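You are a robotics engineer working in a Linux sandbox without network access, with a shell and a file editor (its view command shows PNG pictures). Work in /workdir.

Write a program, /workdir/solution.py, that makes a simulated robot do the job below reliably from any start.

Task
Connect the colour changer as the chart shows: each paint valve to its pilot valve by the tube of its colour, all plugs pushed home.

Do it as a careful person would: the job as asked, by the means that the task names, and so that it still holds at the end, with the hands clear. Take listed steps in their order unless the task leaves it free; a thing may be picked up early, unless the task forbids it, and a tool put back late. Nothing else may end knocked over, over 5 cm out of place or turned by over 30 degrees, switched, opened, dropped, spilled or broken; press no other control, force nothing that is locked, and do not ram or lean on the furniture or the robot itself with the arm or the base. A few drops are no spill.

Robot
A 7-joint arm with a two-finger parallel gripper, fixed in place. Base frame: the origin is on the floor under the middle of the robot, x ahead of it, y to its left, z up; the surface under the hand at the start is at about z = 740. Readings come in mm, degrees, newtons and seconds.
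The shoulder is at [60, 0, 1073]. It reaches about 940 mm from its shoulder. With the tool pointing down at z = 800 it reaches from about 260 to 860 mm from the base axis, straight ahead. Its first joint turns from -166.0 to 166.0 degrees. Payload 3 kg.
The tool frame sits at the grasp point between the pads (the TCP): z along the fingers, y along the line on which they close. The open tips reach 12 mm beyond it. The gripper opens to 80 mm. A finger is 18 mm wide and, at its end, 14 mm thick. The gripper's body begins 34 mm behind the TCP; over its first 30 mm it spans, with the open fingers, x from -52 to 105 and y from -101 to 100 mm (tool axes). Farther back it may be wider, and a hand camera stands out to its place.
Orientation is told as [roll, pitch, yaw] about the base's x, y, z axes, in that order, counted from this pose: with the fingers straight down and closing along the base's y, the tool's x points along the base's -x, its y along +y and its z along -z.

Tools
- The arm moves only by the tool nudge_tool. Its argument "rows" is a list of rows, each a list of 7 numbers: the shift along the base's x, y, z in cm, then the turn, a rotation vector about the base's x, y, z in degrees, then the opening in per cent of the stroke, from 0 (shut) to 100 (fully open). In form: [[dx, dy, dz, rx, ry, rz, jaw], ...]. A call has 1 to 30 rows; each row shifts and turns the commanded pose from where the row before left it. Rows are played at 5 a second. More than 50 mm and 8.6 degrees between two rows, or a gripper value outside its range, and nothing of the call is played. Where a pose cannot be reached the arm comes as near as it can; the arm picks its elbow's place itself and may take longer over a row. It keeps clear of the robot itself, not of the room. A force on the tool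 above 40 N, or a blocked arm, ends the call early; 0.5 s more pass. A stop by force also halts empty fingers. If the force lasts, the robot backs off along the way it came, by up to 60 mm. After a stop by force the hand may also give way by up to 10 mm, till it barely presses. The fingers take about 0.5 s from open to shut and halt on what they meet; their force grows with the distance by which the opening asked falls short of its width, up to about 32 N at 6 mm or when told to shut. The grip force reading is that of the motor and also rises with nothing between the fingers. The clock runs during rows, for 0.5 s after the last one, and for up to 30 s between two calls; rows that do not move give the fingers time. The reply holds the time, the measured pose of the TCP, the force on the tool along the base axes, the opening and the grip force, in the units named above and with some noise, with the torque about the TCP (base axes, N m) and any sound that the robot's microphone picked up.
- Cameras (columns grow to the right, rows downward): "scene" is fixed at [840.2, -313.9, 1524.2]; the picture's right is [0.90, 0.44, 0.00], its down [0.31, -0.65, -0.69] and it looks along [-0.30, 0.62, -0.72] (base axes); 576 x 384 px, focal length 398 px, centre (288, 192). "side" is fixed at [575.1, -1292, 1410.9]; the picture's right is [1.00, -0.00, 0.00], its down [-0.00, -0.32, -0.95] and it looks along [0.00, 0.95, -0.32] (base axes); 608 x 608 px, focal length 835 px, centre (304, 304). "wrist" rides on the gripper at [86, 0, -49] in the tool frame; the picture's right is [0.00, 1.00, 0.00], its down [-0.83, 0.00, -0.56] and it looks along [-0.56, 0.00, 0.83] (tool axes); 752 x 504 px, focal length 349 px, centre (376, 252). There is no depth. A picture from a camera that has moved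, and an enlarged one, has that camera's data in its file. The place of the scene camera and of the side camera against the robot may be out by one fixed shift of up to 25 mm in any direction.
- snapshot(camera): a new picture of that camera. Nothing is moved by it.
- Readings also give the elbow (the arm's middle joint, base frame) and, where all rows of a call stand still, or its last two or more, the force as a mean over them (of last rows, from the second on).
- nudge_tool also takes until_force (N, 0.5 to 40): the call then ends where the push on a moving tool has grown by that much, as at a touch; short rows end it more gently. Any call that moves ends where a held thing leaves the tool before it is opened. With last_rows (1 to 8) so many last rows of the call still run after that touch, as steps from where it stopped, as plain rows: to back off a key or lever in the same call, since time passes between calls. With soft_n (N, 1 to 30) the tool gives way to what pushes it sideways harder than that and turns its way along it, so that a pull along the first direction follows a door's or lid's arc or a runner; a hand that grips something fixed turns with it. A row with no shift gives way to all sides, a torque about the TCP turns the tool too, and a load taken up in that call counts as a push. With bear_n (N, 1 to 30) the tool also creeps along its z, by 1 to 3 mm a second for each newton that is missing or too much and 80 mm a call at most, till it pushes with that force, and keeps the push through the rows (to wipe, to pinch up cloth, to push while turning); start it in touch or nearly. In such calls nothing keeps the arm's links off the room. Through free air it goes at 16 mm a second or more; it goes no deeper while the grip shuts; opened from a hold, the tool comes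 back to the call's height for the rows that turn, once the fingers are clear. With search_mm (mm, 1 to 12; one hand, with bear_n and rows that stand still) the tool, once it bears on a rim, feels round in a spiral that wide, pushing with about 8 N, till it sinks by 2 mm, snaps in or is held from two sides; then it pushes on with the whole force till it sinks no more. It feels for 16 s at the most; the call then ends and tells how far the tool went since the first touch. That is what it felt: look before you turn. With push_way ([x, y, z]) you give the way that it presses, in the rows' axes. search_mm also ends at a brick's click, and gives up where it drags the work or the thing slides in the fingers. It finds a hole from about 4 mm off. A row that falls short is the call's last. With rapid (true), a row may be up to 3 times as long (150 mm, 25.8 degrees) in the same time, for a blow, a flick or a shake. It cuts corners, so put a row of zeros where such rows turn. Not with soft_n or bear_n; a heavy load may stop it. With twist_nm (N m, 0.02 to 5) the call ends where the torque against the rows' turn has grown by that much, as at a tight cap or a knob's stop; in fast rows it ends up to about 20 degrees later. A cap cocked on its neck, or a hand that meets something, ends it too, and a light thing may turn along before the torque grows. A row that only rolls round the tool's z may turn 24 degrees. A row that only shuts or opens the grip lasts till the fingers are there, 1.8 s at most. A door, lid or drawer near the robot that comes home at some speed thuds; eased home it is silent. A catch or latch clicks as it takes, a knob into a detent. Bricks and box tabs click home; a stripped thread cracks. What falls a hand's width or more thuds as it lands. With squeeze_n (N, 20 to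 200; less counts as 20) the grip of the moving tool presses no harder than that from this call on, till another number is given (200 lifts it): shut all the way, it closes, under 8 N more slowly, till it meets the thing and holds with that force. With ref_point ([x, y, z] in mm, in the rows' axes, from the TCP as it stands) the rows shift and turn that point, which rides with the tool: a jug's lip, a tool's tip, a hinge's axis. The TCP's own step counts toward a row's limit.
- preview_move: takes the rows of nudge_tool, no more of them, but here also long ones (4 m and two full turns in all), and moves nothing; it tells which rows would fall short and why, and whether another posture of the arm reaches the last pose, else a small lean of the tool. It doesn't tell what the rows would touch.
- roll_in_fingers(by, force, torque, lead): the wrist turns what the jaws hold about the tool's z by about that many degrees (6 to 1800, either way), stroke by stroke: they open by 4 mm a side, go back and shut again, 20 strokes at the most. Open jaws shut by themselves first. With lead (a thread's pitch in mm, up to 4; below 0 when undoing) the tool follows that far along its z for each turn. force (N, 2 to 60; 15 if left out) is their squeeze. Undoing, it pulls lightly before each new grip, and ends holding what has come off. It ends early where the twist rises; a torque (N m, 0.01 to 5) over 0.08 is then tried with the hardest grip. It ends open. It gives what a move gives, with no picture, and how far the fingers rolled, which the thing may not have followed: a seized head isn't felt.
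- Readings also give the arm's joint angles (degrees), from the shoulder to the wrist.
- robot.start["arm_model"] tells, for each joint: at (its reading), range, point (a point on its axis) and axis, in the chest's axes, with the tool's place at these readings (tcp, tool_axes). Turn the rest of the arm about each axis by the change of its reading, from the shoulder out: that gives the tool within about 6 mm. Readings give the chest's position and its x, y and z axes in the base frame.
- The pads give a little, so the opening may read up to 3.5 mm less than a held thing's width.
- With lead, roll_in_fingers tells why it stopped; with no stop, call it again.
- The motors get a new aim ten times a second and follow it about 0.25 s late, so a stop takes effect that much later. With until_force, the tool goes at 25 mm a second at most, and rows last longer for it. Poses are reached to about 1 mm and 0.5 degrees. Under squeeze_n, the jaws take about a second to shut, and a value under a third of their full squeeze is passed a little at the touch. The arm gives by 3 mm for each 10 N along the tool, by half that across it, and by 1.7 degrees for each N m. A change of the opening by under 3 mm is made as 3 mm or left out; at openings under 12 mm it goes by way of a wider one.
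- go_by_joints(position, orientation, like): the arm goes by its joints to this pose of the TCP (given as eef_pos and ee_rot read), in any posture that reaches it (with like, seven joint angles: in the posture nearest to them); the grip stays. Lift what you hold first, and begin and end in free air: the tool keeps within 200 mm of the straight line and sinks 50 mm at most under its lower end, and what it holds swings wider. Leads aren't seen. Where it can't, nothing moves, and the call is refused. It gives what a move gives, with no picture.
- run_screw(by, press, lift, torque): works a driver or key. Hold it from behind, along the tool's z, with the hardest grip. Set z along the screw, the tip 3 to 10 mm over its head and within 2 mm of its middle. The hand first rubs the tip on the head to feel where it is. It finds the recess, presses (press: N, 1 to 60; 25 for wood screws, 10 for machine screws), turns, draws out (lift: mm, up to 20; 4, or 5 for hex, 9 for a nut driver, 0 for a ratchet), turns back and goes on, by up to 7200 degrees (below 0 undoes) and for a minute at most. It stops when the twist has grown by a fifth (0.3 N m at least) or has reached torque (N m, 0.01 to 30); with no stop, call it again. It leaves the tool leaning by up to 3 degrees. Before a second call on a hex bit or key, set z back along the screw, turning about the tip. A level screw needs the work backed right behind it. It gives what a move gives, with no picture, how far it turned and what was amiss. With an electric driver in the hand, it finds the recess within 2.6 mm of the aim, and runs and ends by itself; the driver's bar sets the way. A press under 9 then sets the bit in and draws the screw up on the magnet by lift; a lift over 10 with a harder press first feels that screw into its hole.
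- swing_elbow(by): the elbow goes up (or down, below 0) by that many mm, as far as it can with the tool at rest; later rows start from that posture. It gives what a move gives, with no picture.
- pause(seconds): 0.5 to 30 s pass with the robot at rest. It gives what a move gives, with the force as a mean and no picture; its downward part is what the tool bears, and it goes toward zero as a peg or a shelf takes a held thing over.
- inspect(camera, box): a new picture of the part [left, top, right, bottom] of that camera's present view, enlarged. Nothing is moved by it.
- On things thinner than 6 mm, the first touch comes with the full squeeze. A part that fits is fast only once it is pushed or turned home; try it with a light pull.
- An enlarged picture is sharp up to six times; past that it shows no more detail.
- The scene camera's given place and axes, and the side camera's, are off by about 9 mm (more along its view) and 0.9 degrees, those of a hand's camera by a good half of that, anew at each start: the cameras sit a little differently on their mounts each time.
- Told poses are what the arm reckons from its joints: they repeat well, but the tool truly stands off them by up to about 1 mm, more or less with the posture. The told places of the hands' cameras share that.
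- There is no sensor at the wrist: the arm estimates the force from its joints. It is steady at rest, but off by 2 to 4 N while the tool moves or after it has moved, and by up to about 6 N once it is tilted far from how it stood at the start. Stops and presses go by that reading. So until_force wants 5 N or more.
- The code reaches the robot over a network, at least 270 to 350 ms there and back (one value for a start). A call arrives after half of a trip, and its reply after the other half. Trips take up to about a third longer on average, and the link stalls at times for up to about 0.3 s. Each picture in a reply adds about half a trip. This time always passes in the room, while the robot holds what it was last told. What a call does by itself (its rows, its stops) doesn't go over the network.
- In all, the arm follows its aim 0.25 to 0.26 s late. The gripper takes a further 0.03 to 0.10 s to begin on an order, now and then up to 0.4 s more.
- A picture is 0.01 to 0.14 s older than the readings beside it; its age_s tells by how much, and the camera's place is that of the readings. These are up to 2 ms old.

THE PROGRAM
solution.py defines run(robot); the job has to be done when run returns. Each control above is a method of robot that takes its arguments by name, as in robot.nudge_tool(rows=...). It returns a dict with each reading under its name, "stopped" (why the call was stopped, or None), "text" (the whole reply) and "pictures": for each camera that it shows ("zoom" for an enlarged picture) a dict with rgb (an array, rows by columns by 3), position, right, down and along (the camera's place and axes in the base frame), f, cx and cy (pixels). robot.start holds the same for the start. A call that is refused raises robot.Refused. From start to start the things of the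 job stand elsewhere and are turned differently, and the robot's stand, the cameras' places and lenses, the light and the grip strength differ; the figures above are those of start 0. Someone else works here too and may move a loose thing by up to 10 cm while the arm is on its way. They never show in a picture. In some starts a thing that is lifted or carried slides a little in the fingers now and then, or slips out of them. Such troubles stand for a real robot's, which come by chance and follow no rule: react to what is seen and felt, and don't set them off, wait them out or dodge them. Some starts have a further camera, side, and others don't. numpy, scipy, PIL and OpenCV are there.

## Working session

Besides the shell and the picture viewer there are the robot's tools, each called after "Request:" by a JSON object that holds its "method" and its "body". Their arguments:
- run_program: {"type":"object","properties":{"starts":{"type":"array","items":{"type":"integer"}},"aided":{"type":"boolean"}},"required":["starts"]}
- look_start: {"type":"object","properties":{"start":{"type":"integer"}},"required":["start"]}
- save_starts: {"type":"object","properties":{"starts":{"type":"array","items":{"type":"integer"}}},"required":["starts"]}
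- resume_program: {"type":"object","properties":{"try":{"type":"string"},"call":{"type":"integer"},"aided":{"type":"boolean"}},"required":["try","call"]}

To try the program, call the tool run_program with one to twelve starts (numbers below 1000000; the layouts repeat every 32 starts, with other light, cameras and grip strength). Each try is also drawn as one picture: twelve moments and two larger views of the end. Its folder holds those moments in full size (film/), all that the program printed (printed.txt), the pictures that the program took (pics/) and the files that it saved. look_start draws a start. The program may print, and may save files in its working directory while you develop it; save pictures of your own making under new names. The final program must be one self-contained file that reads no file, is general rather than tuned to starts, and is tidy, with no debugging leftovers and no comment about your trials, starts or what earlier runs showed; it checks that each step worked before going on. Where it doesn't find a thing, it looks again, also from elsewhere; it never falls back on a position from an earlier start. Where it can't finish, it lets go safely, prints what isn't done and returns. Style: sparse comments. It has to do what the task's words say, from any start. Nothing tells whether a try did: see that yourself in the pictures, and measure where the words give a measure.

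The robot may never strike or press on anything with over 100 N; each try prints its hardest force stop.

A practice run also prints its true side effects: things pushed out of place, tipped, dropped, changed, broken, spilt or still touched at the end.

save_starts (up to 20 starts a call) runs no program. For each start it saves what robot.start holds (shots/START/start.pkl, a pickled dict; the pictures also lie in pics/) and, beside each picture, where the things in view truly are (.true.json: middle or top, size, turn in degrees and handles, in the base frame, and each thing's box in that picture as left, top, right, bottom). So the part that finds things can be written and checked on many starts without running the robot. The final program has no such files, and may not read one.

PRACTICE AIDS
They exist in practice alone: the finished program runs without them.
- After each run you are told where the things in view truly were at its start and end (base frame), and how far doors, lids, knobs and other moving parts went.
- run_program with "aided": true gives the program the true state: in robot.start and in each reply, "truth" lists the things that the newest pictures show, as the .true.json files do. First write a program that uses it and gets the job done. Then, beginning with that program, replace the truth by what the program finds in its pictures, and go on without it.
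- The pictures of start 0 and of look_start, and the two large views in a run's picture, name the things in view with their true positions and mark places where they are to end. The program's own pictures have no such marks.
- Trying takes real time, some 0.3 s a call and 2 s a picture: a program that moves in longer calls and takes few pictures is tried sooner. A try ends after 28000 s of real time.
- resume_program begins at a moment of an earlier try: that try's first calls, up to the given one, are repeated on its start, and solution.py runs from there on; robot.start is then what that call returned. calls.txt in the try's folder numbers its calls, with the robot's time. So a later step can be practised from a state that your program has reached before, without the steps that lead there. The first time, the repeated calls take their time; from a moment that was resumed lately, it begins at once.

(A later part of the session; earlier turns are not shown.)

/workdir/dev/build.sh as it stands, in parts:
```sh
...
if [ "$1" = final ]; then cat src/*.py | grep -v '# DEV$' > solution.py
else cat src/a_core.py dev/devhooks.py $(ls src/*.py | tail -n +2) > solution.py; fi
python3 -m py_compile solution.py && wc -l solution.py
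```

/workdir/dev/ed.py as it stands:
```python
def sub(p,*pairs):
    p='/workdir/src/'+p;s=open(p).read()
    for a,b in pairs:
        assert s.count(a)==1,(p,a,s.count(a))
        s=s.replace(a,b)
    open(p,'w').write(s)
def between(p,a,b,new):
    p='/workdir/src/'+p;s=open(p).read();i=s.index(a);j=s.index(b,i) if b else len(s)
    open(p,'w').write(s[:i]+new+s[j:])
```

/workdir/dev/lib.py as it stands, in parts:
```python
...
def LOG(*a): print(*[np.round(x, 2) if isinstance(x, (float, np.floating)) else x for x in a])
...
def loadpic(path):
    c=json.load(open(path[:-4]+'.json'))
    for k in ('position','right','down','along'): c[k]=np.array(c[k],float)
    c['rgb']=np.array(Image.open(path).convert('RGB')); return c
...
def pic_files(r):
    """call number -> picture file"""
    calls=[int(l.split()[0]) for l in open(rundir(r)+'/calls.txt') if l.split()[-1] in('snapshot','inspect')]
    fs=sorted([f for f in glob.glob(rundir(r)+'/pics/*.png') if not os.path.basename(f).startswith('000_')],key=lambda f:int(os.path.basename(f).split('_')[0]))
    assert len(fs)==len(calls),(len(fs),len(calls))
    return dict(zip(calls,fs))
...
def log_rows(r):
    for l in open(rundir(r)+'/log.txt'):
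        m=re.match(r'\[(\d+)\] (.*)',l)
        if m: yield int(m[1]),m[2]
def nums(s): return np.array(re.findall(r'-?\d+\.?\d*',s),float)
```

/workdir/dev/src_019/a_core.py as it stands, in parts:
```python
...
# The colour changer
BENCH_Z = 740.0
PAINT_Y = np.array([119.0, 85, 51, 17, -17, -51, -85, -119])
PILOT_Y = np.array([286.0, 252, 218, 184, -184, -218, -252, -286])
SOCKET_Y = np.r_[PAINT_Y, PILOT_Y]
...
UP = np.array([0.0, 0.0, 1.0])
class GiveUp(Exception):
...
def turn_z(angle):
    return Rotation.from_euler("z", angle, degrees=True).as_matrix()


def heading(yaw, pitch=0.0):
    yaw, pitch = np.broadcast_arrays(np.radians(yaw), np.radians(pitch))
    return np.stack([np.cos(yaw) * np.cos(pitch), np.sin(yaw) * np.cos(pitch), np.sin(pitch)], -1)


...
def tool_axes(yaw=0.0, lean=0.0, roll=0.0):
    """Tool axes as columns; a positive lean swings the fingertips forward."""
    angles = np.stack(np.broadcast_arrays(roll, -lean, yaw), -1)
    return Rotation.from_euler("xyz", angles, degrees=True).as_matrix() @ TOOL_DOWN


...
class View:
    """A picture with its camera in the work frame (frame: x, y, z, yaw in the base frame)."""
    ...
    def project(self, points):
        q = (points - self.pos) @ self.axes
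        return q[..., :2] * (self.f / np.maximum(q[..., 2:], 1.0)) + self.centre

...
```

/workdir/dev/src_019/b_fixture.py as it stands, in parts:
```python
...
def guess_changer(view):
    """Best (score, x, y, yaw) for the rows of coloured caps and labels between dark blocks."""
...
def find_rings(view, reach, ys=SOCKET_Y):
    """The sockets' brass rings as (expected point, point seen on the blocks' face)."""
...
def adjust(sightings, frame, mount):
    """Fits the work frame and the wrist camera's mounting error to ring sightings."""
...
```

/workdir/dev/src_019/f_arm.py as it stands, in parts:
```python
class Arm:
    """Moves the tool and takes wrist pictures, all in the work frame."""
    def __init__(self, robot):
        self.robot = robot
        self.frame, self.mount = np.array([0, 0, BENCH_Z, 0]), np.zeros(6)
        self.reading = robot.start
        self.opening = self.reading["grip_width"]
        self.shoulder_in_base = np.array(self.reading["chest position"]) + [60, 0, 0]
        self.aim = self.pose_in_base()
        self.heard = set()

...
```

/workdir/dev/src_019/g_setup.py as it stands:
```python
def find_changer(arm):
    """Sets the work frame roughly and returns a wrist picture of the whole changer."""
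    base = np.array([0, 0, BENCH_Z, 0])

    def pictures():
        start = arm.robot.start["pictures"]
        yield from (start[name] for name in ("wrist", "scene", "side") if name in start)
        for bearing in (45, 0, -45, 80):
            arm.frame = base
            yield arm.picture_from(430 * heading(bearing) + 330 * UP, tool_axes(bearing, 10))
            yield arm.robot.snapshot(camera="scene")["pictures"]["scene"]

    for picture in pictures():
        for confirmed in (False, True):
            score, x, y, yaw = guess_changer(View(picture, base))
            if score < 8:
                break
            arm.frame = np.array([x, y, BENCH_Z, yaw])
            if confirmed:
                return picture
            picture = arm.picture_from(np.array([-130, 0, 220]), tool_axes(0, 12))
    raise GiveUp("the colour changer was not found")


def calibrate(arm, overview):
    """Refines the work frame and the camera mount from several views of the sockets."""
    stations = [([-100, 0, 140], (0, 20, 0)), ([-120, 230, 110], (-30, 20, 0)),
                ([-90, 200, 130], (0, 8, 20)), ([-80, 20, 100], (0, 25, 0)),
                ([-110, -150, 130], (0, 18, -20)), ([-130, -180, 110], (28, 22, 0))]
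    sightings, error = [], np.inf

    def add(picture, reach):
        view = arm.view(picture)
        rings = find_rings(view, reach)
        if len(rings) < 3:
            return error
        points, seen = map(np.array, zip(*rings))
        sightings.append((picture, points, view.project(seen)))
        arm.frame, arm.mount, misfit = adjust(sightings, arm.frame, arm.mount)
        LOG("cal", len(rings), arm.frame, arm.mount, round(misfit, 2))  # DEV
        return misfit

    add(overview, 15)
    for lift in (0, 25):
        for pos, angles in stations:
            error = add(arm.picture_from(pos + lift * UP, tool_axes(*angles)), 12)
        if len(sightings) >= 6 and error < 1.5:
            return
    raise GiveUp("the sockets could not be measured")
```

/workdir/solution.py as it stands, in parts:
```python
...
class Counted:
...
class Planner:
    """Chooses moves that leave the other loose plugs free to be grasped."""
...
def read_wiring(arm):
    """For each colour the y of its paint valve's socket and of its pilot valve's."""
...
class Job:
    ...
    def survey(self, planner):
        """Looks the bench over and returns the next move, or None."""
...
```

```bash
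cd /workdir/dev; python3 - <<'EOF'
from ed import *
between('g_setup.py','    sightings, error = [], np.inf',None,'''    pictures = [overview]

    def refine(reach):
        sightings = []
        for picture in pictures:
            view = arm.view(picture)
            rings = find_rings(view, reach)
            if len(rings) >= 3:
                points, seen = map(np.array, zip(*rings))
                sightings.append((picture, points, view.project(seen)))
        if not sightings:
            return False
        arm.frame, arm.mount, misfit = adjust(sightings, arm.frame, arm.mount)
        sockets = {y for _, points, _ in sightings for y in points[:, 1]}
        LOG("cal", len(sockets), arm.frame, arm.mount, round(misfit, 2))  # DEV
        return len(sightings) >= 6 and len(sockets) >= len(SOCKET_Y) - 2 and misfit < 1.5

    refine(15)
    for lift in (0, 25):
        for pos, angles in stations:
            pictures.append(arm.picture_from(pos + lift * UP, tool_axes(*angles)))
            refine(12)
        if refine(5):
            return
    raise GiveUp("the sockets could not be measured")


''')
EOF
cat > t31.py <<'EOF'
from lib import *
import lib
from multiprocessing import Pool
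cv2.setNumThreads(1)
def one(d):
    r=os.path.basename(d)
    try: P=pic_files(r); cal=[(n,nums(l)) for n,l in log_rows(r) if l.startswith('cal')]
    except Exception as e: return r,'skip'
    ns=sorted({n for n,_ in cal})[:7]
    pics=[loadpic(P[n]) for n in ns]; ref=cal[-1][1][1:5]
    s,x,y,yaw=guess_changer(View(pics[0],np.array([0,0,BENCH_Z,0])))
    out=[]; rng=np.random.default_rng(len(r)+ns[-1]); last=[]
    lib.LOG=lambda *a: last.append(a)
    for k in range(4):
        class A:
            frame=np.array([x,y,BENCH_Z,yaw])+(k>0)*rng.normal(size=4)*[4,4,0,1]; mount=np.zeros(6); it=iter(pics[1:]*2)
            def view(s,p): return View(p,s.frame,s.mount)
            def picture_from(s,*a): return next(s.it)
        a=A(); t=time.process_time()
        try: calibrate(a,pics[0]); out.append((last[-1][1],last[-1][-1],round(abs(a.frame-ref).max(),1)))
        except GiveUp: out.append('FAIL')
    return r,round(float(s),1),((np.array([x,y,0])-np.r_[ref[:2],0])@turn_z(ref[3]))[:2].round(),round(yaw-ref[3],1),[o if o=='FAIL' else tuple(map(float,o)) for o in out],round(time.process_time()-t,1)
with Pool(os.cpu_count()) as p:
    for o in p.imap(one,sorted(glob.glob('/workdir/runs/01[12378]_start*')+glob.glob('/workdir/runs/02?_start*'))): print(*o)
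EOF
nproc; OMP_NUM_THREADS=1 timeout 560 python3 t31.py
```

```text
2
011_start33 13.5 [4. 1.] -1.1 [(16.0, 0.15, 0.1), (16.0, 0.15, 0.1), (16.0, 0.15, 0.1), (16.0, 0.15, 0.1)] 1.5
011_start34 13.5 [-4.  1.] -1.0 [(16.0, 0.14, 0.0), (16.0, 0.14, 0.0), (16.0, 0.14, 0.0), (16.0, 0.14, 0.0)] 1.5
011_start35 13.3 [3. 2.] -1.0 [(16.0, 0.17, 0.1), (16.0, 0.17, 0.1), (16.0, 0.17, 0.1), (16.0, 0.17, 0.1)] 1.5
011_start36 13.5 [3. 2.] 1.0 [(16.0, 0.15, 0.1), (16.0, 0.15, 0.1), (16.0, 0.15, 0.1), (16.0, 0.15, 0.1)] 1.5
011_start39 13.6 [0. 0.] 1.1 [(16.0, 0.16, 0.0), (16.0, 0.16, 0.0), (16.0, 0.16, 0.0), (16.0, 0.16, 0.0)] 1.6
011_start63 13.7 [ 4. -5.] 0.0 [(16.0, 0.42, 0.0), (16.0, 0.42, 0.0), (16.0, 0.42, 0.0), (16.0, 0.42, 0.0)] 1.6
012_start10259 skip
012_start1032 13.3 [10.  2.] 1.0 [(16.0, 0.14, 0.0), (16.0, 0.14, 0.0), (16.0, 0.14, 0.0), (16.0, 0.14, 0.0)] 1.5
012_start11284 13.4 [-5.  1.] -1.0 [(16.0, 0.14, 0.0), (16.0, 0.14, 0.0), (16.0, 0.14, 0.0), (16.0, 0.14, 0.0)] 1.5
012_start12309 12.9 [-1. -9.] 1.0 [(16.0, 0.23, 0.0), (16.0, 0.23, 0.0), (16.0, 0.23, 0.0), (16.0, 0.23, 0.0)] 1.5
012_start2057 13.2 [ 2. -6.] 1.0 [(16.0, 0.22, 0.0), (16.0, 0.22, 0.0), (16.0, 0.22, 0.0), (16.0, 0.22, 0.0)] 1.5
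012_start3082 13.8 [-4.  0.] 0.9 [(16.0, 0.21, 0.0), (16.0, 0.21, 0.0), (16.0, 0.21, 0.0), (16.0, 0.21, 0.0)] 1.5
012_start4107 13.7 [ 4. -3.] 1.0 [(16.0, 0.23, 0.1), (16.0, 0.23, 0.1), (16.0, 0.23, 0.1), (16.0, 0.23, 0.1)] 1.6
012_start5133 skip
012_start6158 skip
012_start7183 13.6 [0. 5.] 1.1 [(16.0, 0.24, 0.0), (16.0, 0.24, 0.0), (16.0, 0.24, 0.0), (16.0, 0.24, 0.0)] 1.5
012_start8208 skip
012_start9233 13.4 [ 2. -2.] 1.0 [(16.0, 0.2, 0.0), (16.0, 0.2, 0.0), (16.0, 0.2, 0.0), (16.0, 0.2, 0.0)] 1.7
013_start16008 13.3 [-8. -2.] 1.1 [(16.0, 0.19, 0.1), (16.0, 0.19, 0.1), (16.0, 0.19, 0.1), (16.0, 0.19, 0.1)] 1.5
013_start17197 13.5 [-3. -6.] 0.9 [(16.0, 0.19, 0.0), (16.0, 0.19, 0.0), (16.0, 0.19, 0.0), (16.0, 0.19, 0.0)] 1.5
013_start18382 13.3 [7. 4.] -1.0 [(16.0, 0.19, 0.1), (16.0, 0.19, 0.1), (16.0, 0.19, 0.1), (16.0, 0.19, 0.1)] 1.5
013_start19568 13.7 [-5.  2.] -0.9 [(16.0, 0.2, 0.1), (16.0, 0.2, 0.1), (16.0, 0.2, 0.1), (16.0, 0.2, 0.1)] 1.5
013_start20755 13.6 [-1. -2.] -1.0 [(16.0, 0.13, 0.0), (16.0, 0.13, 0.0), (16.0, 0.13, 0.0), (16.0, 0.13, 0.0)] 1.5
013_start21942 13.4 [4. 2.] -1.0 [(16.0, 0.13, 0.0), (16.0, 0.13, 0.0), (16.0, 0.13, 0.0), (16.0, 0.13, 0.0)] 1.5
013_start23127 13.8 [-5. -6.] 1.0 [(16.0, 0.16, 0.0), (16.0, 0.16, 0.0), (16.0, 0.16, 0.0), (16.0, 0.16, 0.0)] 1.5
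013_start24312 13.5 [-7. -2.] 1.0 [(16.0, 0.21, 0.0), (16.0, 0.21, 0.0), (16.0, 0.21, 0.0), (16.0, 0.21, 0.0)] 1.6
013_start25498 13.3 [ 6. -3.] -1.1 [(16.0, 0.2, 0.1), (16.0, 0.2, 0.1), (16.0, 0.2, 0.1), (16.0, 0.2, 0.1)] 1.6
017_start11284 13.4 [-5.  1.] -1.0 [(16.0, 0.11, 0.0), (16.0, 0.11, 0.0), (16.0, 0.11, 0.0), (16.0, 0.11, 0.0)] 1.6
017_start23127 13.6 [-5. -6.] 1.0 [(16.0, 0.11, 0.1), (16.0, 0.11, 0.1), (16.0, 0.11, 0.1), (16.0, 0.11, 0.1)] 1.5
017_start24312 13.4 [-7. -2.] 0.9 [(16.0, 0.18, 0.0), (16.0, 0.18, 0.0), (16.0, 0.18, 0.0), (16.0, 0.18, 0.0)] 1.7
017_start25 12.6 [ -6. -12.] 1.0 [(16.0, 0.31, 0.1), (16.0, 0.31, 0.1), (16.0, 0.31, 0.1), (16.0, 0.31, 0.1)] 1.7
017_start27 13.7 [6. 4.] 1.0 [(16.0, 0.16, 0.1), (16.0, 0.16, 0.1), (16.0, 0.16, 0.1), (16.0, 0.16, 0.1)] 1.7
017_start28 13.5 [ 6. -1.] -1.0 [(16.0, 0.24, 0.1), (16.0, 0.24, 0.1), (16.0, 0.24, 0.1), (16.0, 0.24, 0.1)] 1.6
017_start29 13.4 [-7. -2.] 1.0 [(16.0, 0.15, 0.0), (16.0, 0.15, 0.0), (16.0, 0.15, 0.0), (16.0, 0.15, 0.0)] 1.7
017_start30 13.5 [ 4. -5.] -0.9 [(16.0, 0.22, 0.1), (16.0, 0.22, 0.1), (16.0, 0.22, 0.1), (16.0, 0.22, 0.1)] 1.6
017_start4107 13.6 [1. 0.] -1.0 [(16.0, 0.22, 0.1), (16.0, 0.22, 0.1), (16.0, 0.22, 0.1), (16.0, 0.22, 0.1)] 1.7
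018_start30016 13.6 [-1.  7.] 1.1 [(16.0, 0.13, 0.1), (16.0, 0.13, 0.1), (16.0, 0.13, 0.1), (16.0, 0.13, 0.1)] 1.6
018_start31013 13.7 [8. 4.] -1.0 [(16.0, 0.17, 0.0), (16.0, 0.17, 0.0), (16.0, 0.17, 0.0), (16.0, 0.17, 0.0)] 1.6
018_start32006 13.5 [-1.  5.] -0.9 [(16.0, 0.14, 0.0), (16.0, 0.14, 0.0), (16.0, 0.14, 0.0), (16.0, 0.14, 0.0)] 1.5
018_start33010 13.8 [5. 5.] -1.0 [(16.0, 0.13, 0.1), (16.0, 0.13, 0.1), (16.0, 0.13, 0.1), (16.0, 0.13, 0.1)] 1.6
018_start34008 13.4 [-4.  2.] -0.9 [(16.0, 0.17, 0.1), (16.0, 0.17, 0.1), (16.0, 0.17, 0.1), (16.0, 0.17, 0.1)] 1.6
018_start35031 13.6 [-4.  7.] 1.0 [(16.0, 0.17, 0.1), (16.0, 0.17, 0.1), (16.0, 0.17, 0.1), (16.0, 0.17, 0.1)] 1.5
018_start36001 13.3 [-0. -2.] -0.9 [(16.0, 0.14, 0.1), (16.0, 0.14, 0.1), (16.0, 0.14, 0.1), (16.0, 0.14, 0.1)] 1.5
018_start37026 13.1 [1. 1.] 1.1 [(16.0, 0.68, 0.1), (16.0, 0.68, 0.1), (16.0, 0.68, 0.1), (16.0, 0.68, 0.1)] 1.5
018_start38019 13.4 [-7. -2.] -1.1 [(16.0, 0.13, 0.1), (16.0, 0.13, 0.1), (16.0, 0.13, 0.1), (16.0, 0.13, 0.1)] 1.5
018_start39012 13.7 [ 3. -6.] -1.0 [(16.0, 0.2, 0.0), (16.0, 0.2, 0.0), (16.0, 0.2, 0.0), (16.0, 0.2, 0.0)] 1.6
020_start40007 13.0 [4. 2.] 0.9 [(16.0, 0.18, 0.0), (16.0, 0.18, 0.0), (16.0, 0.18, 0.0), (16.0, 0.18, 0.0)] 1.5
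020_start40040 13.6 [-11.  -5.] 1.0 [(16.0, 0.14, 0.0), (16.0, 0.14, 0.0), (16.0, 0.14, 0.0), (16.0, 0.14, 0.0)] 1.5
020_start40073 13.3 [-11.   1.] 1.0 [(16.0, 0.18, 0.2), (16.0, 0.18, 0.2), (16.0, 0.18, 0.2), (16.0, 0.18, 0.2)] 1.5
020_start40106 13.7 [3. 7.] -1.1 [(16.0, 0.34, 0.1), (16.0, 0.34, 0.1), (16.0, 0.34, 0.1), (16.0, 0.34, 0.1)] 1.5
020_start40140 13.6 [3. 1.] -1.1 [(16.0, 0.15, 0.1), (16.0, 0.15, 0.1), (16.0, 0.15, 0.1), (16.0, 0.15, 0.1)] 1.6
020_start40173 13.5 [-3.  1.] -1.0 [(16.0, 0.18, 0.0), (16.0, 0.18, 0.0), (16.0, 0.18, 0.0), (16.0, 0.18, 0.0)] 1.6
020_start40206 13.8 [-4.  7.] -1.1 [(16.0, 0.24, 0.0), (16.0, 0.24, 0.0), (16.0, 0.24, 0.0), (16.0, 0.24, 0.0)] 1.6
020_start40239 13.4 [4. 1.] -0.8 [(16.0, 0.24, 0.1), (16.0, 0.24, 0.1), (16.0, 0.24, 0.1), (16.0, 0.24, 0.1)] 1.6
020_start40272 13.5 [2. 8.] -0.9 [(16.0, 0.18, 0.1), (16.0, 0.18, 0.1), (16.0, 0.18, 0.1), (16.0, 0.18, 0.1)] 1.6
020_start40305 13.6 [-1.  4.] -1.0 [(16.0, 0.2, 0.1), (16.0, 0.2, 0.1), (16.0, 0.2, 0.1), (16.0, 0.2, 0.1)] 1.5
020_start40339 13.8 [-3.  2.] -1.0 [(16.0, 0.15, 0.1), (16.0, 0.15, 0.1), (16.0, 0.15, 0.1), (16.0, 0.15, 0.1)] 1.6
020_start40383 13.0 [-10.   0.] 0.0 [(16.0, 0.23, 0.1), (16.0, 0.23, 0.1), (16.0, 0.23, 0.1), (16.0, 0.23, 0.1)] 1.5
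```

```bash
cd /workdir; for s in 40140 40239 40339 40272; do echo == $s; grep -B7 -A5 -E "MISS|NO SNAP" runs/020_start$s/log.txt | grep -vE "plan|survey|down" | cut -c1-170; done | head -130; cat dev/t13.py
```

```text
== 40140
[1052] PICK yellow [-131.8  -50.    12.2  -88.8  -13.3] to 51.0 [-131.8  -46.8   22.4] -78.78 11.66 False cost 2.81 2.81
[1055] hover [-0.8 -1.2 -0.1  0.  -0.4] -0.99 0.72 0.92 1.16
[1058] shut 11.5
[1062] held ring 0.35 [ 0.  -0.1 -0.2] front 0.24 [13.  -0.8  2.3] rear 0.11 [-13.    0.7   0.5]
[1065] entry [-2.   0.1 -0.7] [ 0.4 -2.4  0.1] True
[1066] entry [-2.6 -0.3  0.4] [-1.6 -2.8 -0.1] True
[1066] MISS
[1069] entry [-2.6  0.5 -1. ] [-1.  -1.4  0.5] True
[1070] entry [-2.5  0.8 -0.6] [-0.9 -0.1  0.8] True
[1070] MISS
[1074] entry [-1.7  0.5 -1.1] [-1.5 -1.1 -1.6] True
[1075] entry [-2.   0.7 -0.4] [-2.3 -0.6 -0.7] True
[1075] MISS
[1079] entry [-2.3  0.4 -0.5] [-2.  -1.1  0.2] True
[1080] entry [-2.2  0.3 -0.2] [-3.3 -0.8  1.6] True
[1080] MISS
[1083] held ring 0.46 [ 0.   0.4 -0.2] front 0.27 [13.  -1.1  2.4] rear 0.13 [-13.    1.2   0.4]
[1087] entry [-1.9 -0.1 -0.5] [-1.4 -1.  -0.5] True
[1088] entry [-1.9  0.2 -0.4] [-1.  -0.3 -0.9] True
[1088] MISS
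[1091] entry [ 2.1  0.4 -1. ] [-1.  -1.4 -1.7] True
[1092] entry [3.7 0.4 0. ] [ 3.  -2.2 -1.6] True
[1093] push [-25.4  50.9  46. ] [-18.2   0.7  -1.9] 11.5 set() False
[1094] push [-20.6  51.1  46.8] [-13.2  -0.7  -2.7] 11.5 {'snap'} False
[1095] push [-20.6  51.2  46.9] [-19.   -0.5  -0.7] 11.5 {'snap'} False
== 40239
[598] PICK orange [-50.3 326.7   6.9  58.7  -0.4] to 184.0 [-54.  323.   15.7] 18.66 25.0 False cost 3.68 3.68
[601] hover [ 2.2 -0.3 -1.5 -1.1 -0.6] -1.0 0.77 0.58 1.07
[604] shut 11.4
[608] held ring 0.51 [ 0.  -0.   0.2] front 1.13 [13.   1.1 -0.4] rear 0.21 [-13.    0.3  -0.4]
[611] entry [ 4.2  0.1 -0.2] [-8.7 -1.6  1.7] False
[611] MISS
[615] entry [-3.7 -0.1 -0.5] [ 2.2 -1.2 -2.1] True
[616] entry [-3.7  0.  -0.2] [ 1.7  0.4 -1.1] True
[619] entry [ 4.5  0.  -1.1] [ 0.4 -0.7 -0.4] True
[620] push [-25.6 183.3  49.1] [-16.4  -2.3  -0.3] 11.4 {'snap'} False
[621] push [-25.6 183.5  49.2] [-19.8  -3.4   0.6] 11.4 {'snap'} False
--
[652] PICK green [-212.    77.5    7.    28.9    0.2] to 218.0 [-216.8   74.9   15.7] 28.89 25.0 False cost 0.05 0.05
[655] hover [ 1.9 -0.2 -2.7 -0.2  0.1] -1.08 0.9 0.64 1.95
[658] shut 11.7
[662] held ring 0.47 [ 0.   1.1 -0.2] front 1.12 [13.   1.5  0.3] rear 0.3 [-13.    1.1  -0.1]
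[666] entry [-6.2 -0.7 -0.3] [ 1.9 -0.9 -0.8] False
[667] entry [-1.1 -1.4 -1.1] [ 2.8 -0.2 -0.7] False
[667] MISS
[671] entry [-1.4 -0.9 -0.9] [-3.4 -1.  -0.1] True
[672] entry [-1.4 -2.2 -1.2] [-0.6 -0.9 -1. ] True
[672] MISS
[676] entry [ 4.6 -0.1  0.6] [ 1.5 -0.1 -1.1] True
[677] push [-25.8 217.8  46.6] [-8.  -0.7 -1.6] 11.7 set() False
[677] ROCK
[678] push [-24.4 217.9  46.7] [-16.4   0.1  -3.1] 11.7 set() False
[679] push [-19.1 217.7  48.3] [-12.4   0.9  -4.1] 11.7 {'snap'} False
--
[895] shut 11.7
[899] held ring 0.49 [ 0.   0.4 -0.3] front 1.11 [13.   0.9  0.6] rear 0.39 [-13.    0.5  -2.2]
[903] entry [ 6.5 -0.1  0.2] [-5.9 -0.2 -2.2] False
[904] push [ -22.6 -218.4   47.6] [-24.9   2.1   0. ] 11.7 set() False
[905] push [ -22.2 -218.4   47.7] [-28.8   3.1   1. ] 11.7 set() False
[905] ROCK
[906] push [ -21.7 -218.7   47.7] [-1.6 -0.5  1.7] 11.7 set() True
[908] NO SNAP
[910] press -218.0 [ -22.4 -217.7   47.4] 11.7
[911] push [ -17.3 -218.3   47.3] [-18.5  -1.    6.7] 11.7 {'snap'} False
[912] push [ -17.2 -218.3   47.3] [-24.3   0.2   7.9] 11.7 {'snap'} False
[937] press -286.0 [ -23.6 -286.4   48. ] 11.4
== 40339
[648] PICK red [-242.8  156.4    6.5  -98.9    0.6] to 119.0 [-242.7  161.9   15.7] -78.93 25.0 False cost 1.28 1.28
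[651] hover [ 0.9 -3.6 -2.1 -0.8  0.2] 0.24 1.0 0.57 0.3
[654] shut 11.6
[658] held ring 0.49 [ 0.  -0.2  0.2] front 1.11 [13.   0.3 -0.1] rear 0.4 [-13.   -0.2  -0.2]
[661] entry [ 2.6  0.  -0.1] [-1.3  0.1  0.3] True
[662] entry [ 2.5  0.  -0.1] [-1.4  0.7  0.8] True
[662] MISS
[665] entry [-5.8  0.2 -0.1] [-1.6  1.6  0.8] True
[666] entry [-5.7  0.  -0.3] [-1.1  0.4  1. ] True
[670] entry [ 2.8 -0.1 -0.7] [-0.6 -0.7  0.2] True
[671] entry [ 2.8 -0.1 -0.5] [-0.1 -0.8 -0.4] True
[672] push [-25.5 118.9  49.1] [-19.8   1.8   2.9] 11.6 {'snap'} False
== 40272
[901] push [ -20.5 -218.9   48.1] [-26.2   5.3   0.1] 11.5 set() False
[902] push [ -19.5 -218.8   48. ] [-29.8   6.    0.2] 11.5 set() False
[903] push [ -18.3 -218.9   48.1] [-30.6   5.    1.7] 11.5 set() False
[903] ROCK
[904] push [ -14.9 -218.7   48.6] [-1.8 -0.3 -0.1] 11.5 set() True
[905] push [ -12.7 -218.7   49.7] [-31.3   5.2   5.2] 11.5 set() False
[906] push [ -12.7 -218.7   49.8] [-31.1   5.5   5.4] 11.5 set() False
[908] NO SNAP
[910] press -218.0 [ -23.  -218.    47.1] 11.8
[911] push [ -18.3 -218.8   46.2] [-23.6   4.7   2.9] 11.7 {'snap'} False
[912] push [ -18.1 -218.8   46.3] [-28.4   5.8   4. ] 11.7 {'snap'} False
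[937] press -286.0 [ -22.  -286.1   48.1] 11.7
from lib import *
ims=[]
for r in sys.argv[1:]:
    P=pic_files(r);fs=[f for f in P.values() if 'zoom' in f][-4:]
    for f in fs[::-1]:
        im=np.array(Image.open(f).convert('RGB'));im=cv2.resize(im,(480,156),interpolation=cv2.INTER_AREA);ims.append(im[10:120])
tile(ims,4)
```

```bash
cd /workdir/dev; python3 t13.py $(cd ../runs; ls -d 020_* | grep -v 40073)
```

```text
(no output)
```

View /workdir/pics/a.png

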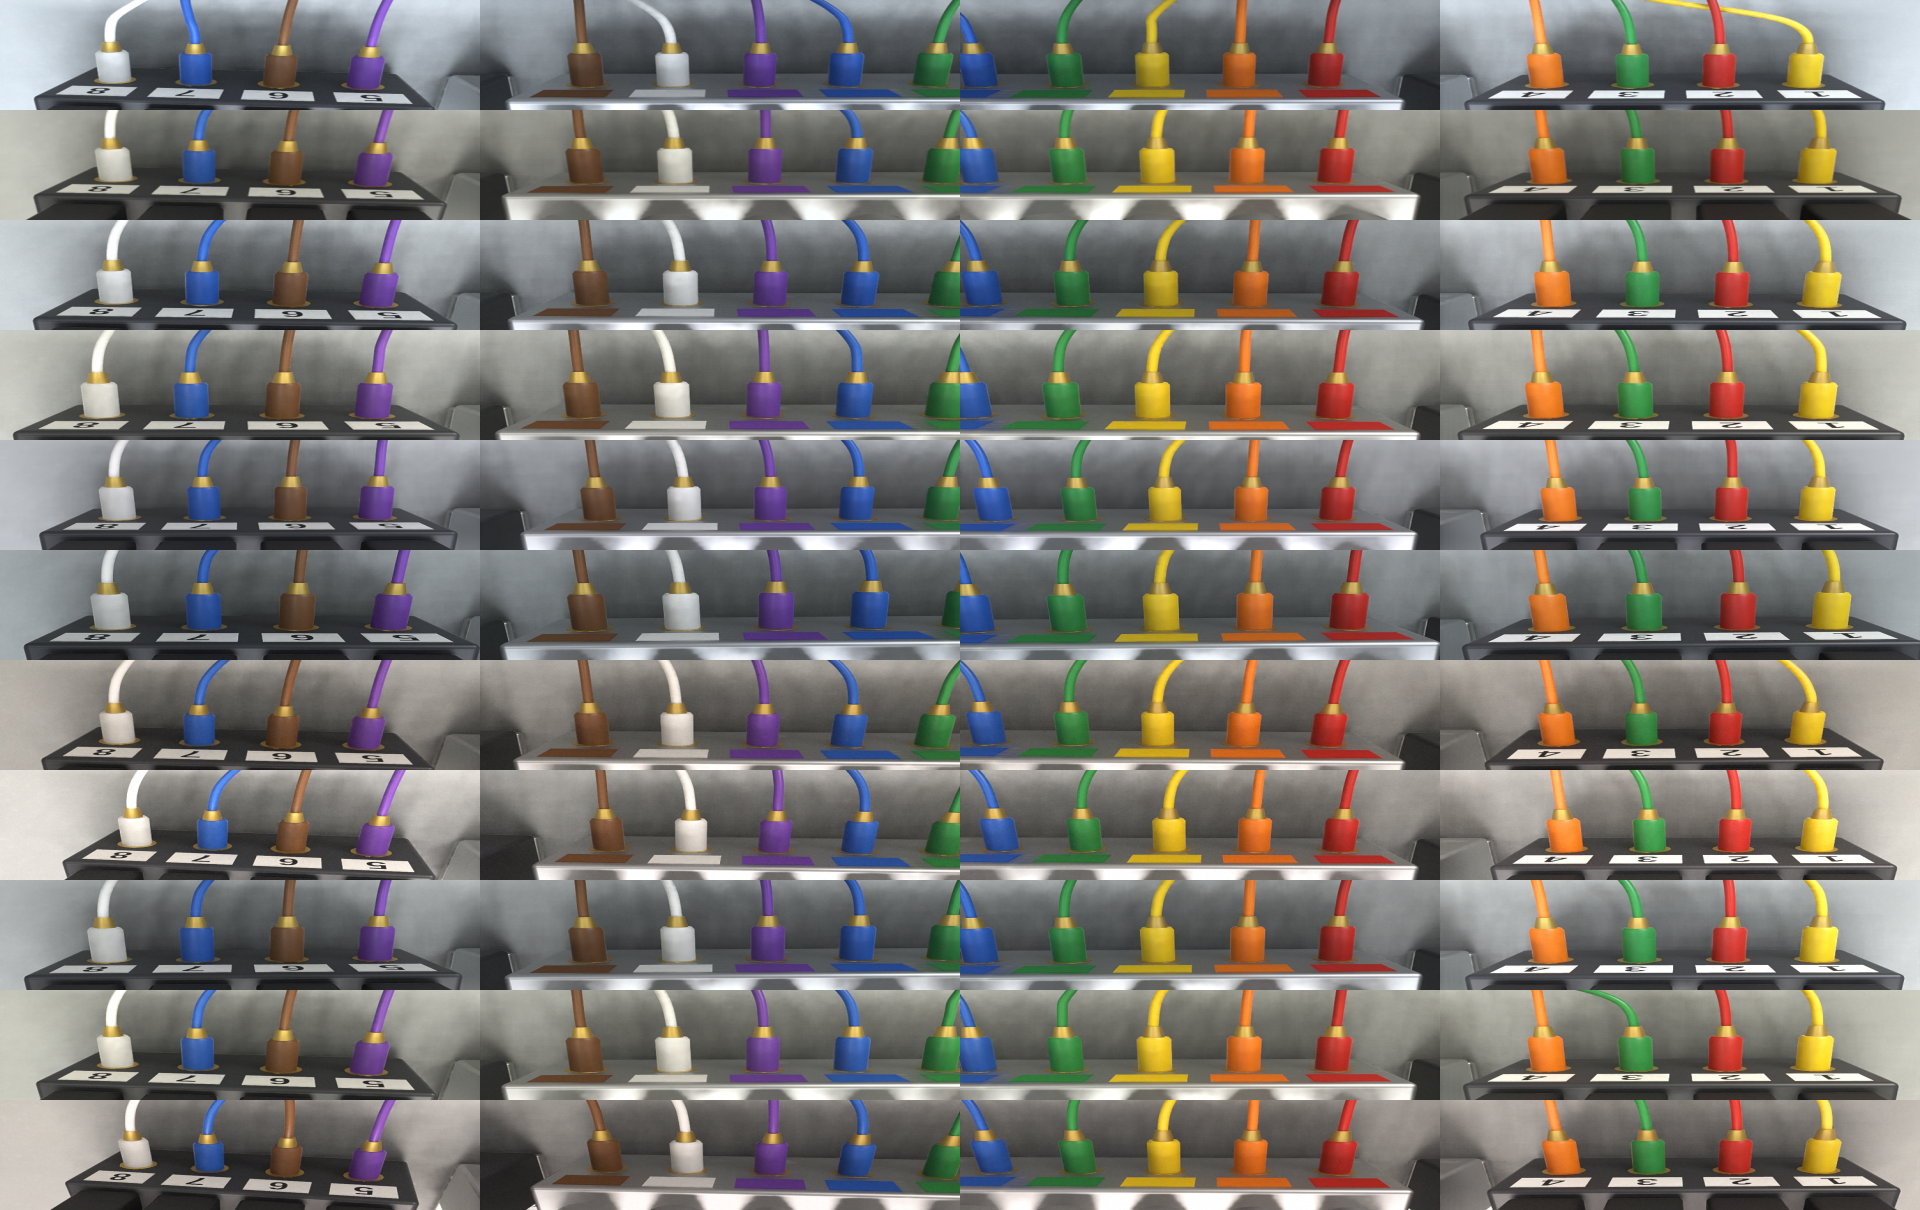

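```bash
cd /workdir/dev; python3 - <<'EOF'
from ed import *
between('g_setup.py','def find_changer','def calibrate','''def place_roughly(arm, picture):
    """Sets the work frame roughly; False if the picture does not show the changer."""
    score, x, y, yaw = guess_changer(View(picture, BENCH_FRAME, arm.mount))
    if score > 8:
        arm.frame = np.array([x, y, BENCH_Z, yaw])
    return score > 8


def find_changer(arm):
    """A wrist picture of the whole changer."""
    def pictures():
        start = arm.robot.start["pictures"]
        yield from (start[name] for name in ("wrist", "scene", "side") if name in start)
        for bearing in (45, 0, -45, 80):
            arm.frame = BENCH_FRAME
            yield arm.picture_from(430 * heading(bearing) + 330 * UP, tool_axes(bearing, 10))
            yield arm.robot.snapshot(camera="scene")["pictures"]["scene"]

    for picture in pictures():
        if place_roughly(arm, picture):
            overview = arm.picture_from(np.array([-130, 0, 220]), tool_axes(0, 12))
            if place_roughly(arm, overview):
                return overview
    raise GiveUp("the colour changer was not found")


''')
sub('g_setup.py',("""    refine(15)
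    for lift in (0, 25):
        for pos""","""    for lift in (0, 25):
        refine(15)
        for pos"""),
("""            return
    raise GiveUp("the sockets""","""            return
        place_roughly(arm, overview)
    raise GiveUp("the sockets"""))
sub('a_core.py',("BENCH_Z = 740.0\n","BENCH_Z = 740.0\nBENCH_FRAME = np.array([0, 0, BENCH_Z, 0])\n"))
sub('f_arm.py',("np.array([0, 0, BENCH_Z, 0]), np.zeros(6)","BENCH_FRAME, np.zeros(6)"))
EOF
cd /workdir; dev/build.sh; cat > dev/setup_only.txt <<'EOF'


def run(robot):
    robot = Counted(robot)
    arm = Arm(robot)
    job = Job(arm)
    calibrate(arm, find_changer(arm))
    job.sockets = read_wiring(arm)
    job.survey(Planner(arm, job.sockets))
    print("setup only")
EOF
cat dev/setup_only.txt >> solution.py; python3 -c "
import random; random.seed(5)
L=[random.randrange(1600,30000)*32+i%32 for i in range(48)]
for k in range(4): print(L[12*k:12*k+12])"
```

```text
1698 solution.py
[704352, 319041, 828994, 427139, 884996, 775173, 933574, 827015, 734888, 606985, 81610, 932363]
[539436, 864845, 312334, 731695, 105584, 215665, 169906, 441043, 543060, 309749, 450454, 621367]
[158136, 653017, 312666, 64955, 817916, 278461, 479198, 344287, 242112, 854113, 459554, 218531]
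[850116, 887045, 126630, 196711, 699144, 698633, 517642, 184043, 189868, 53069, 56782, 270831]
```

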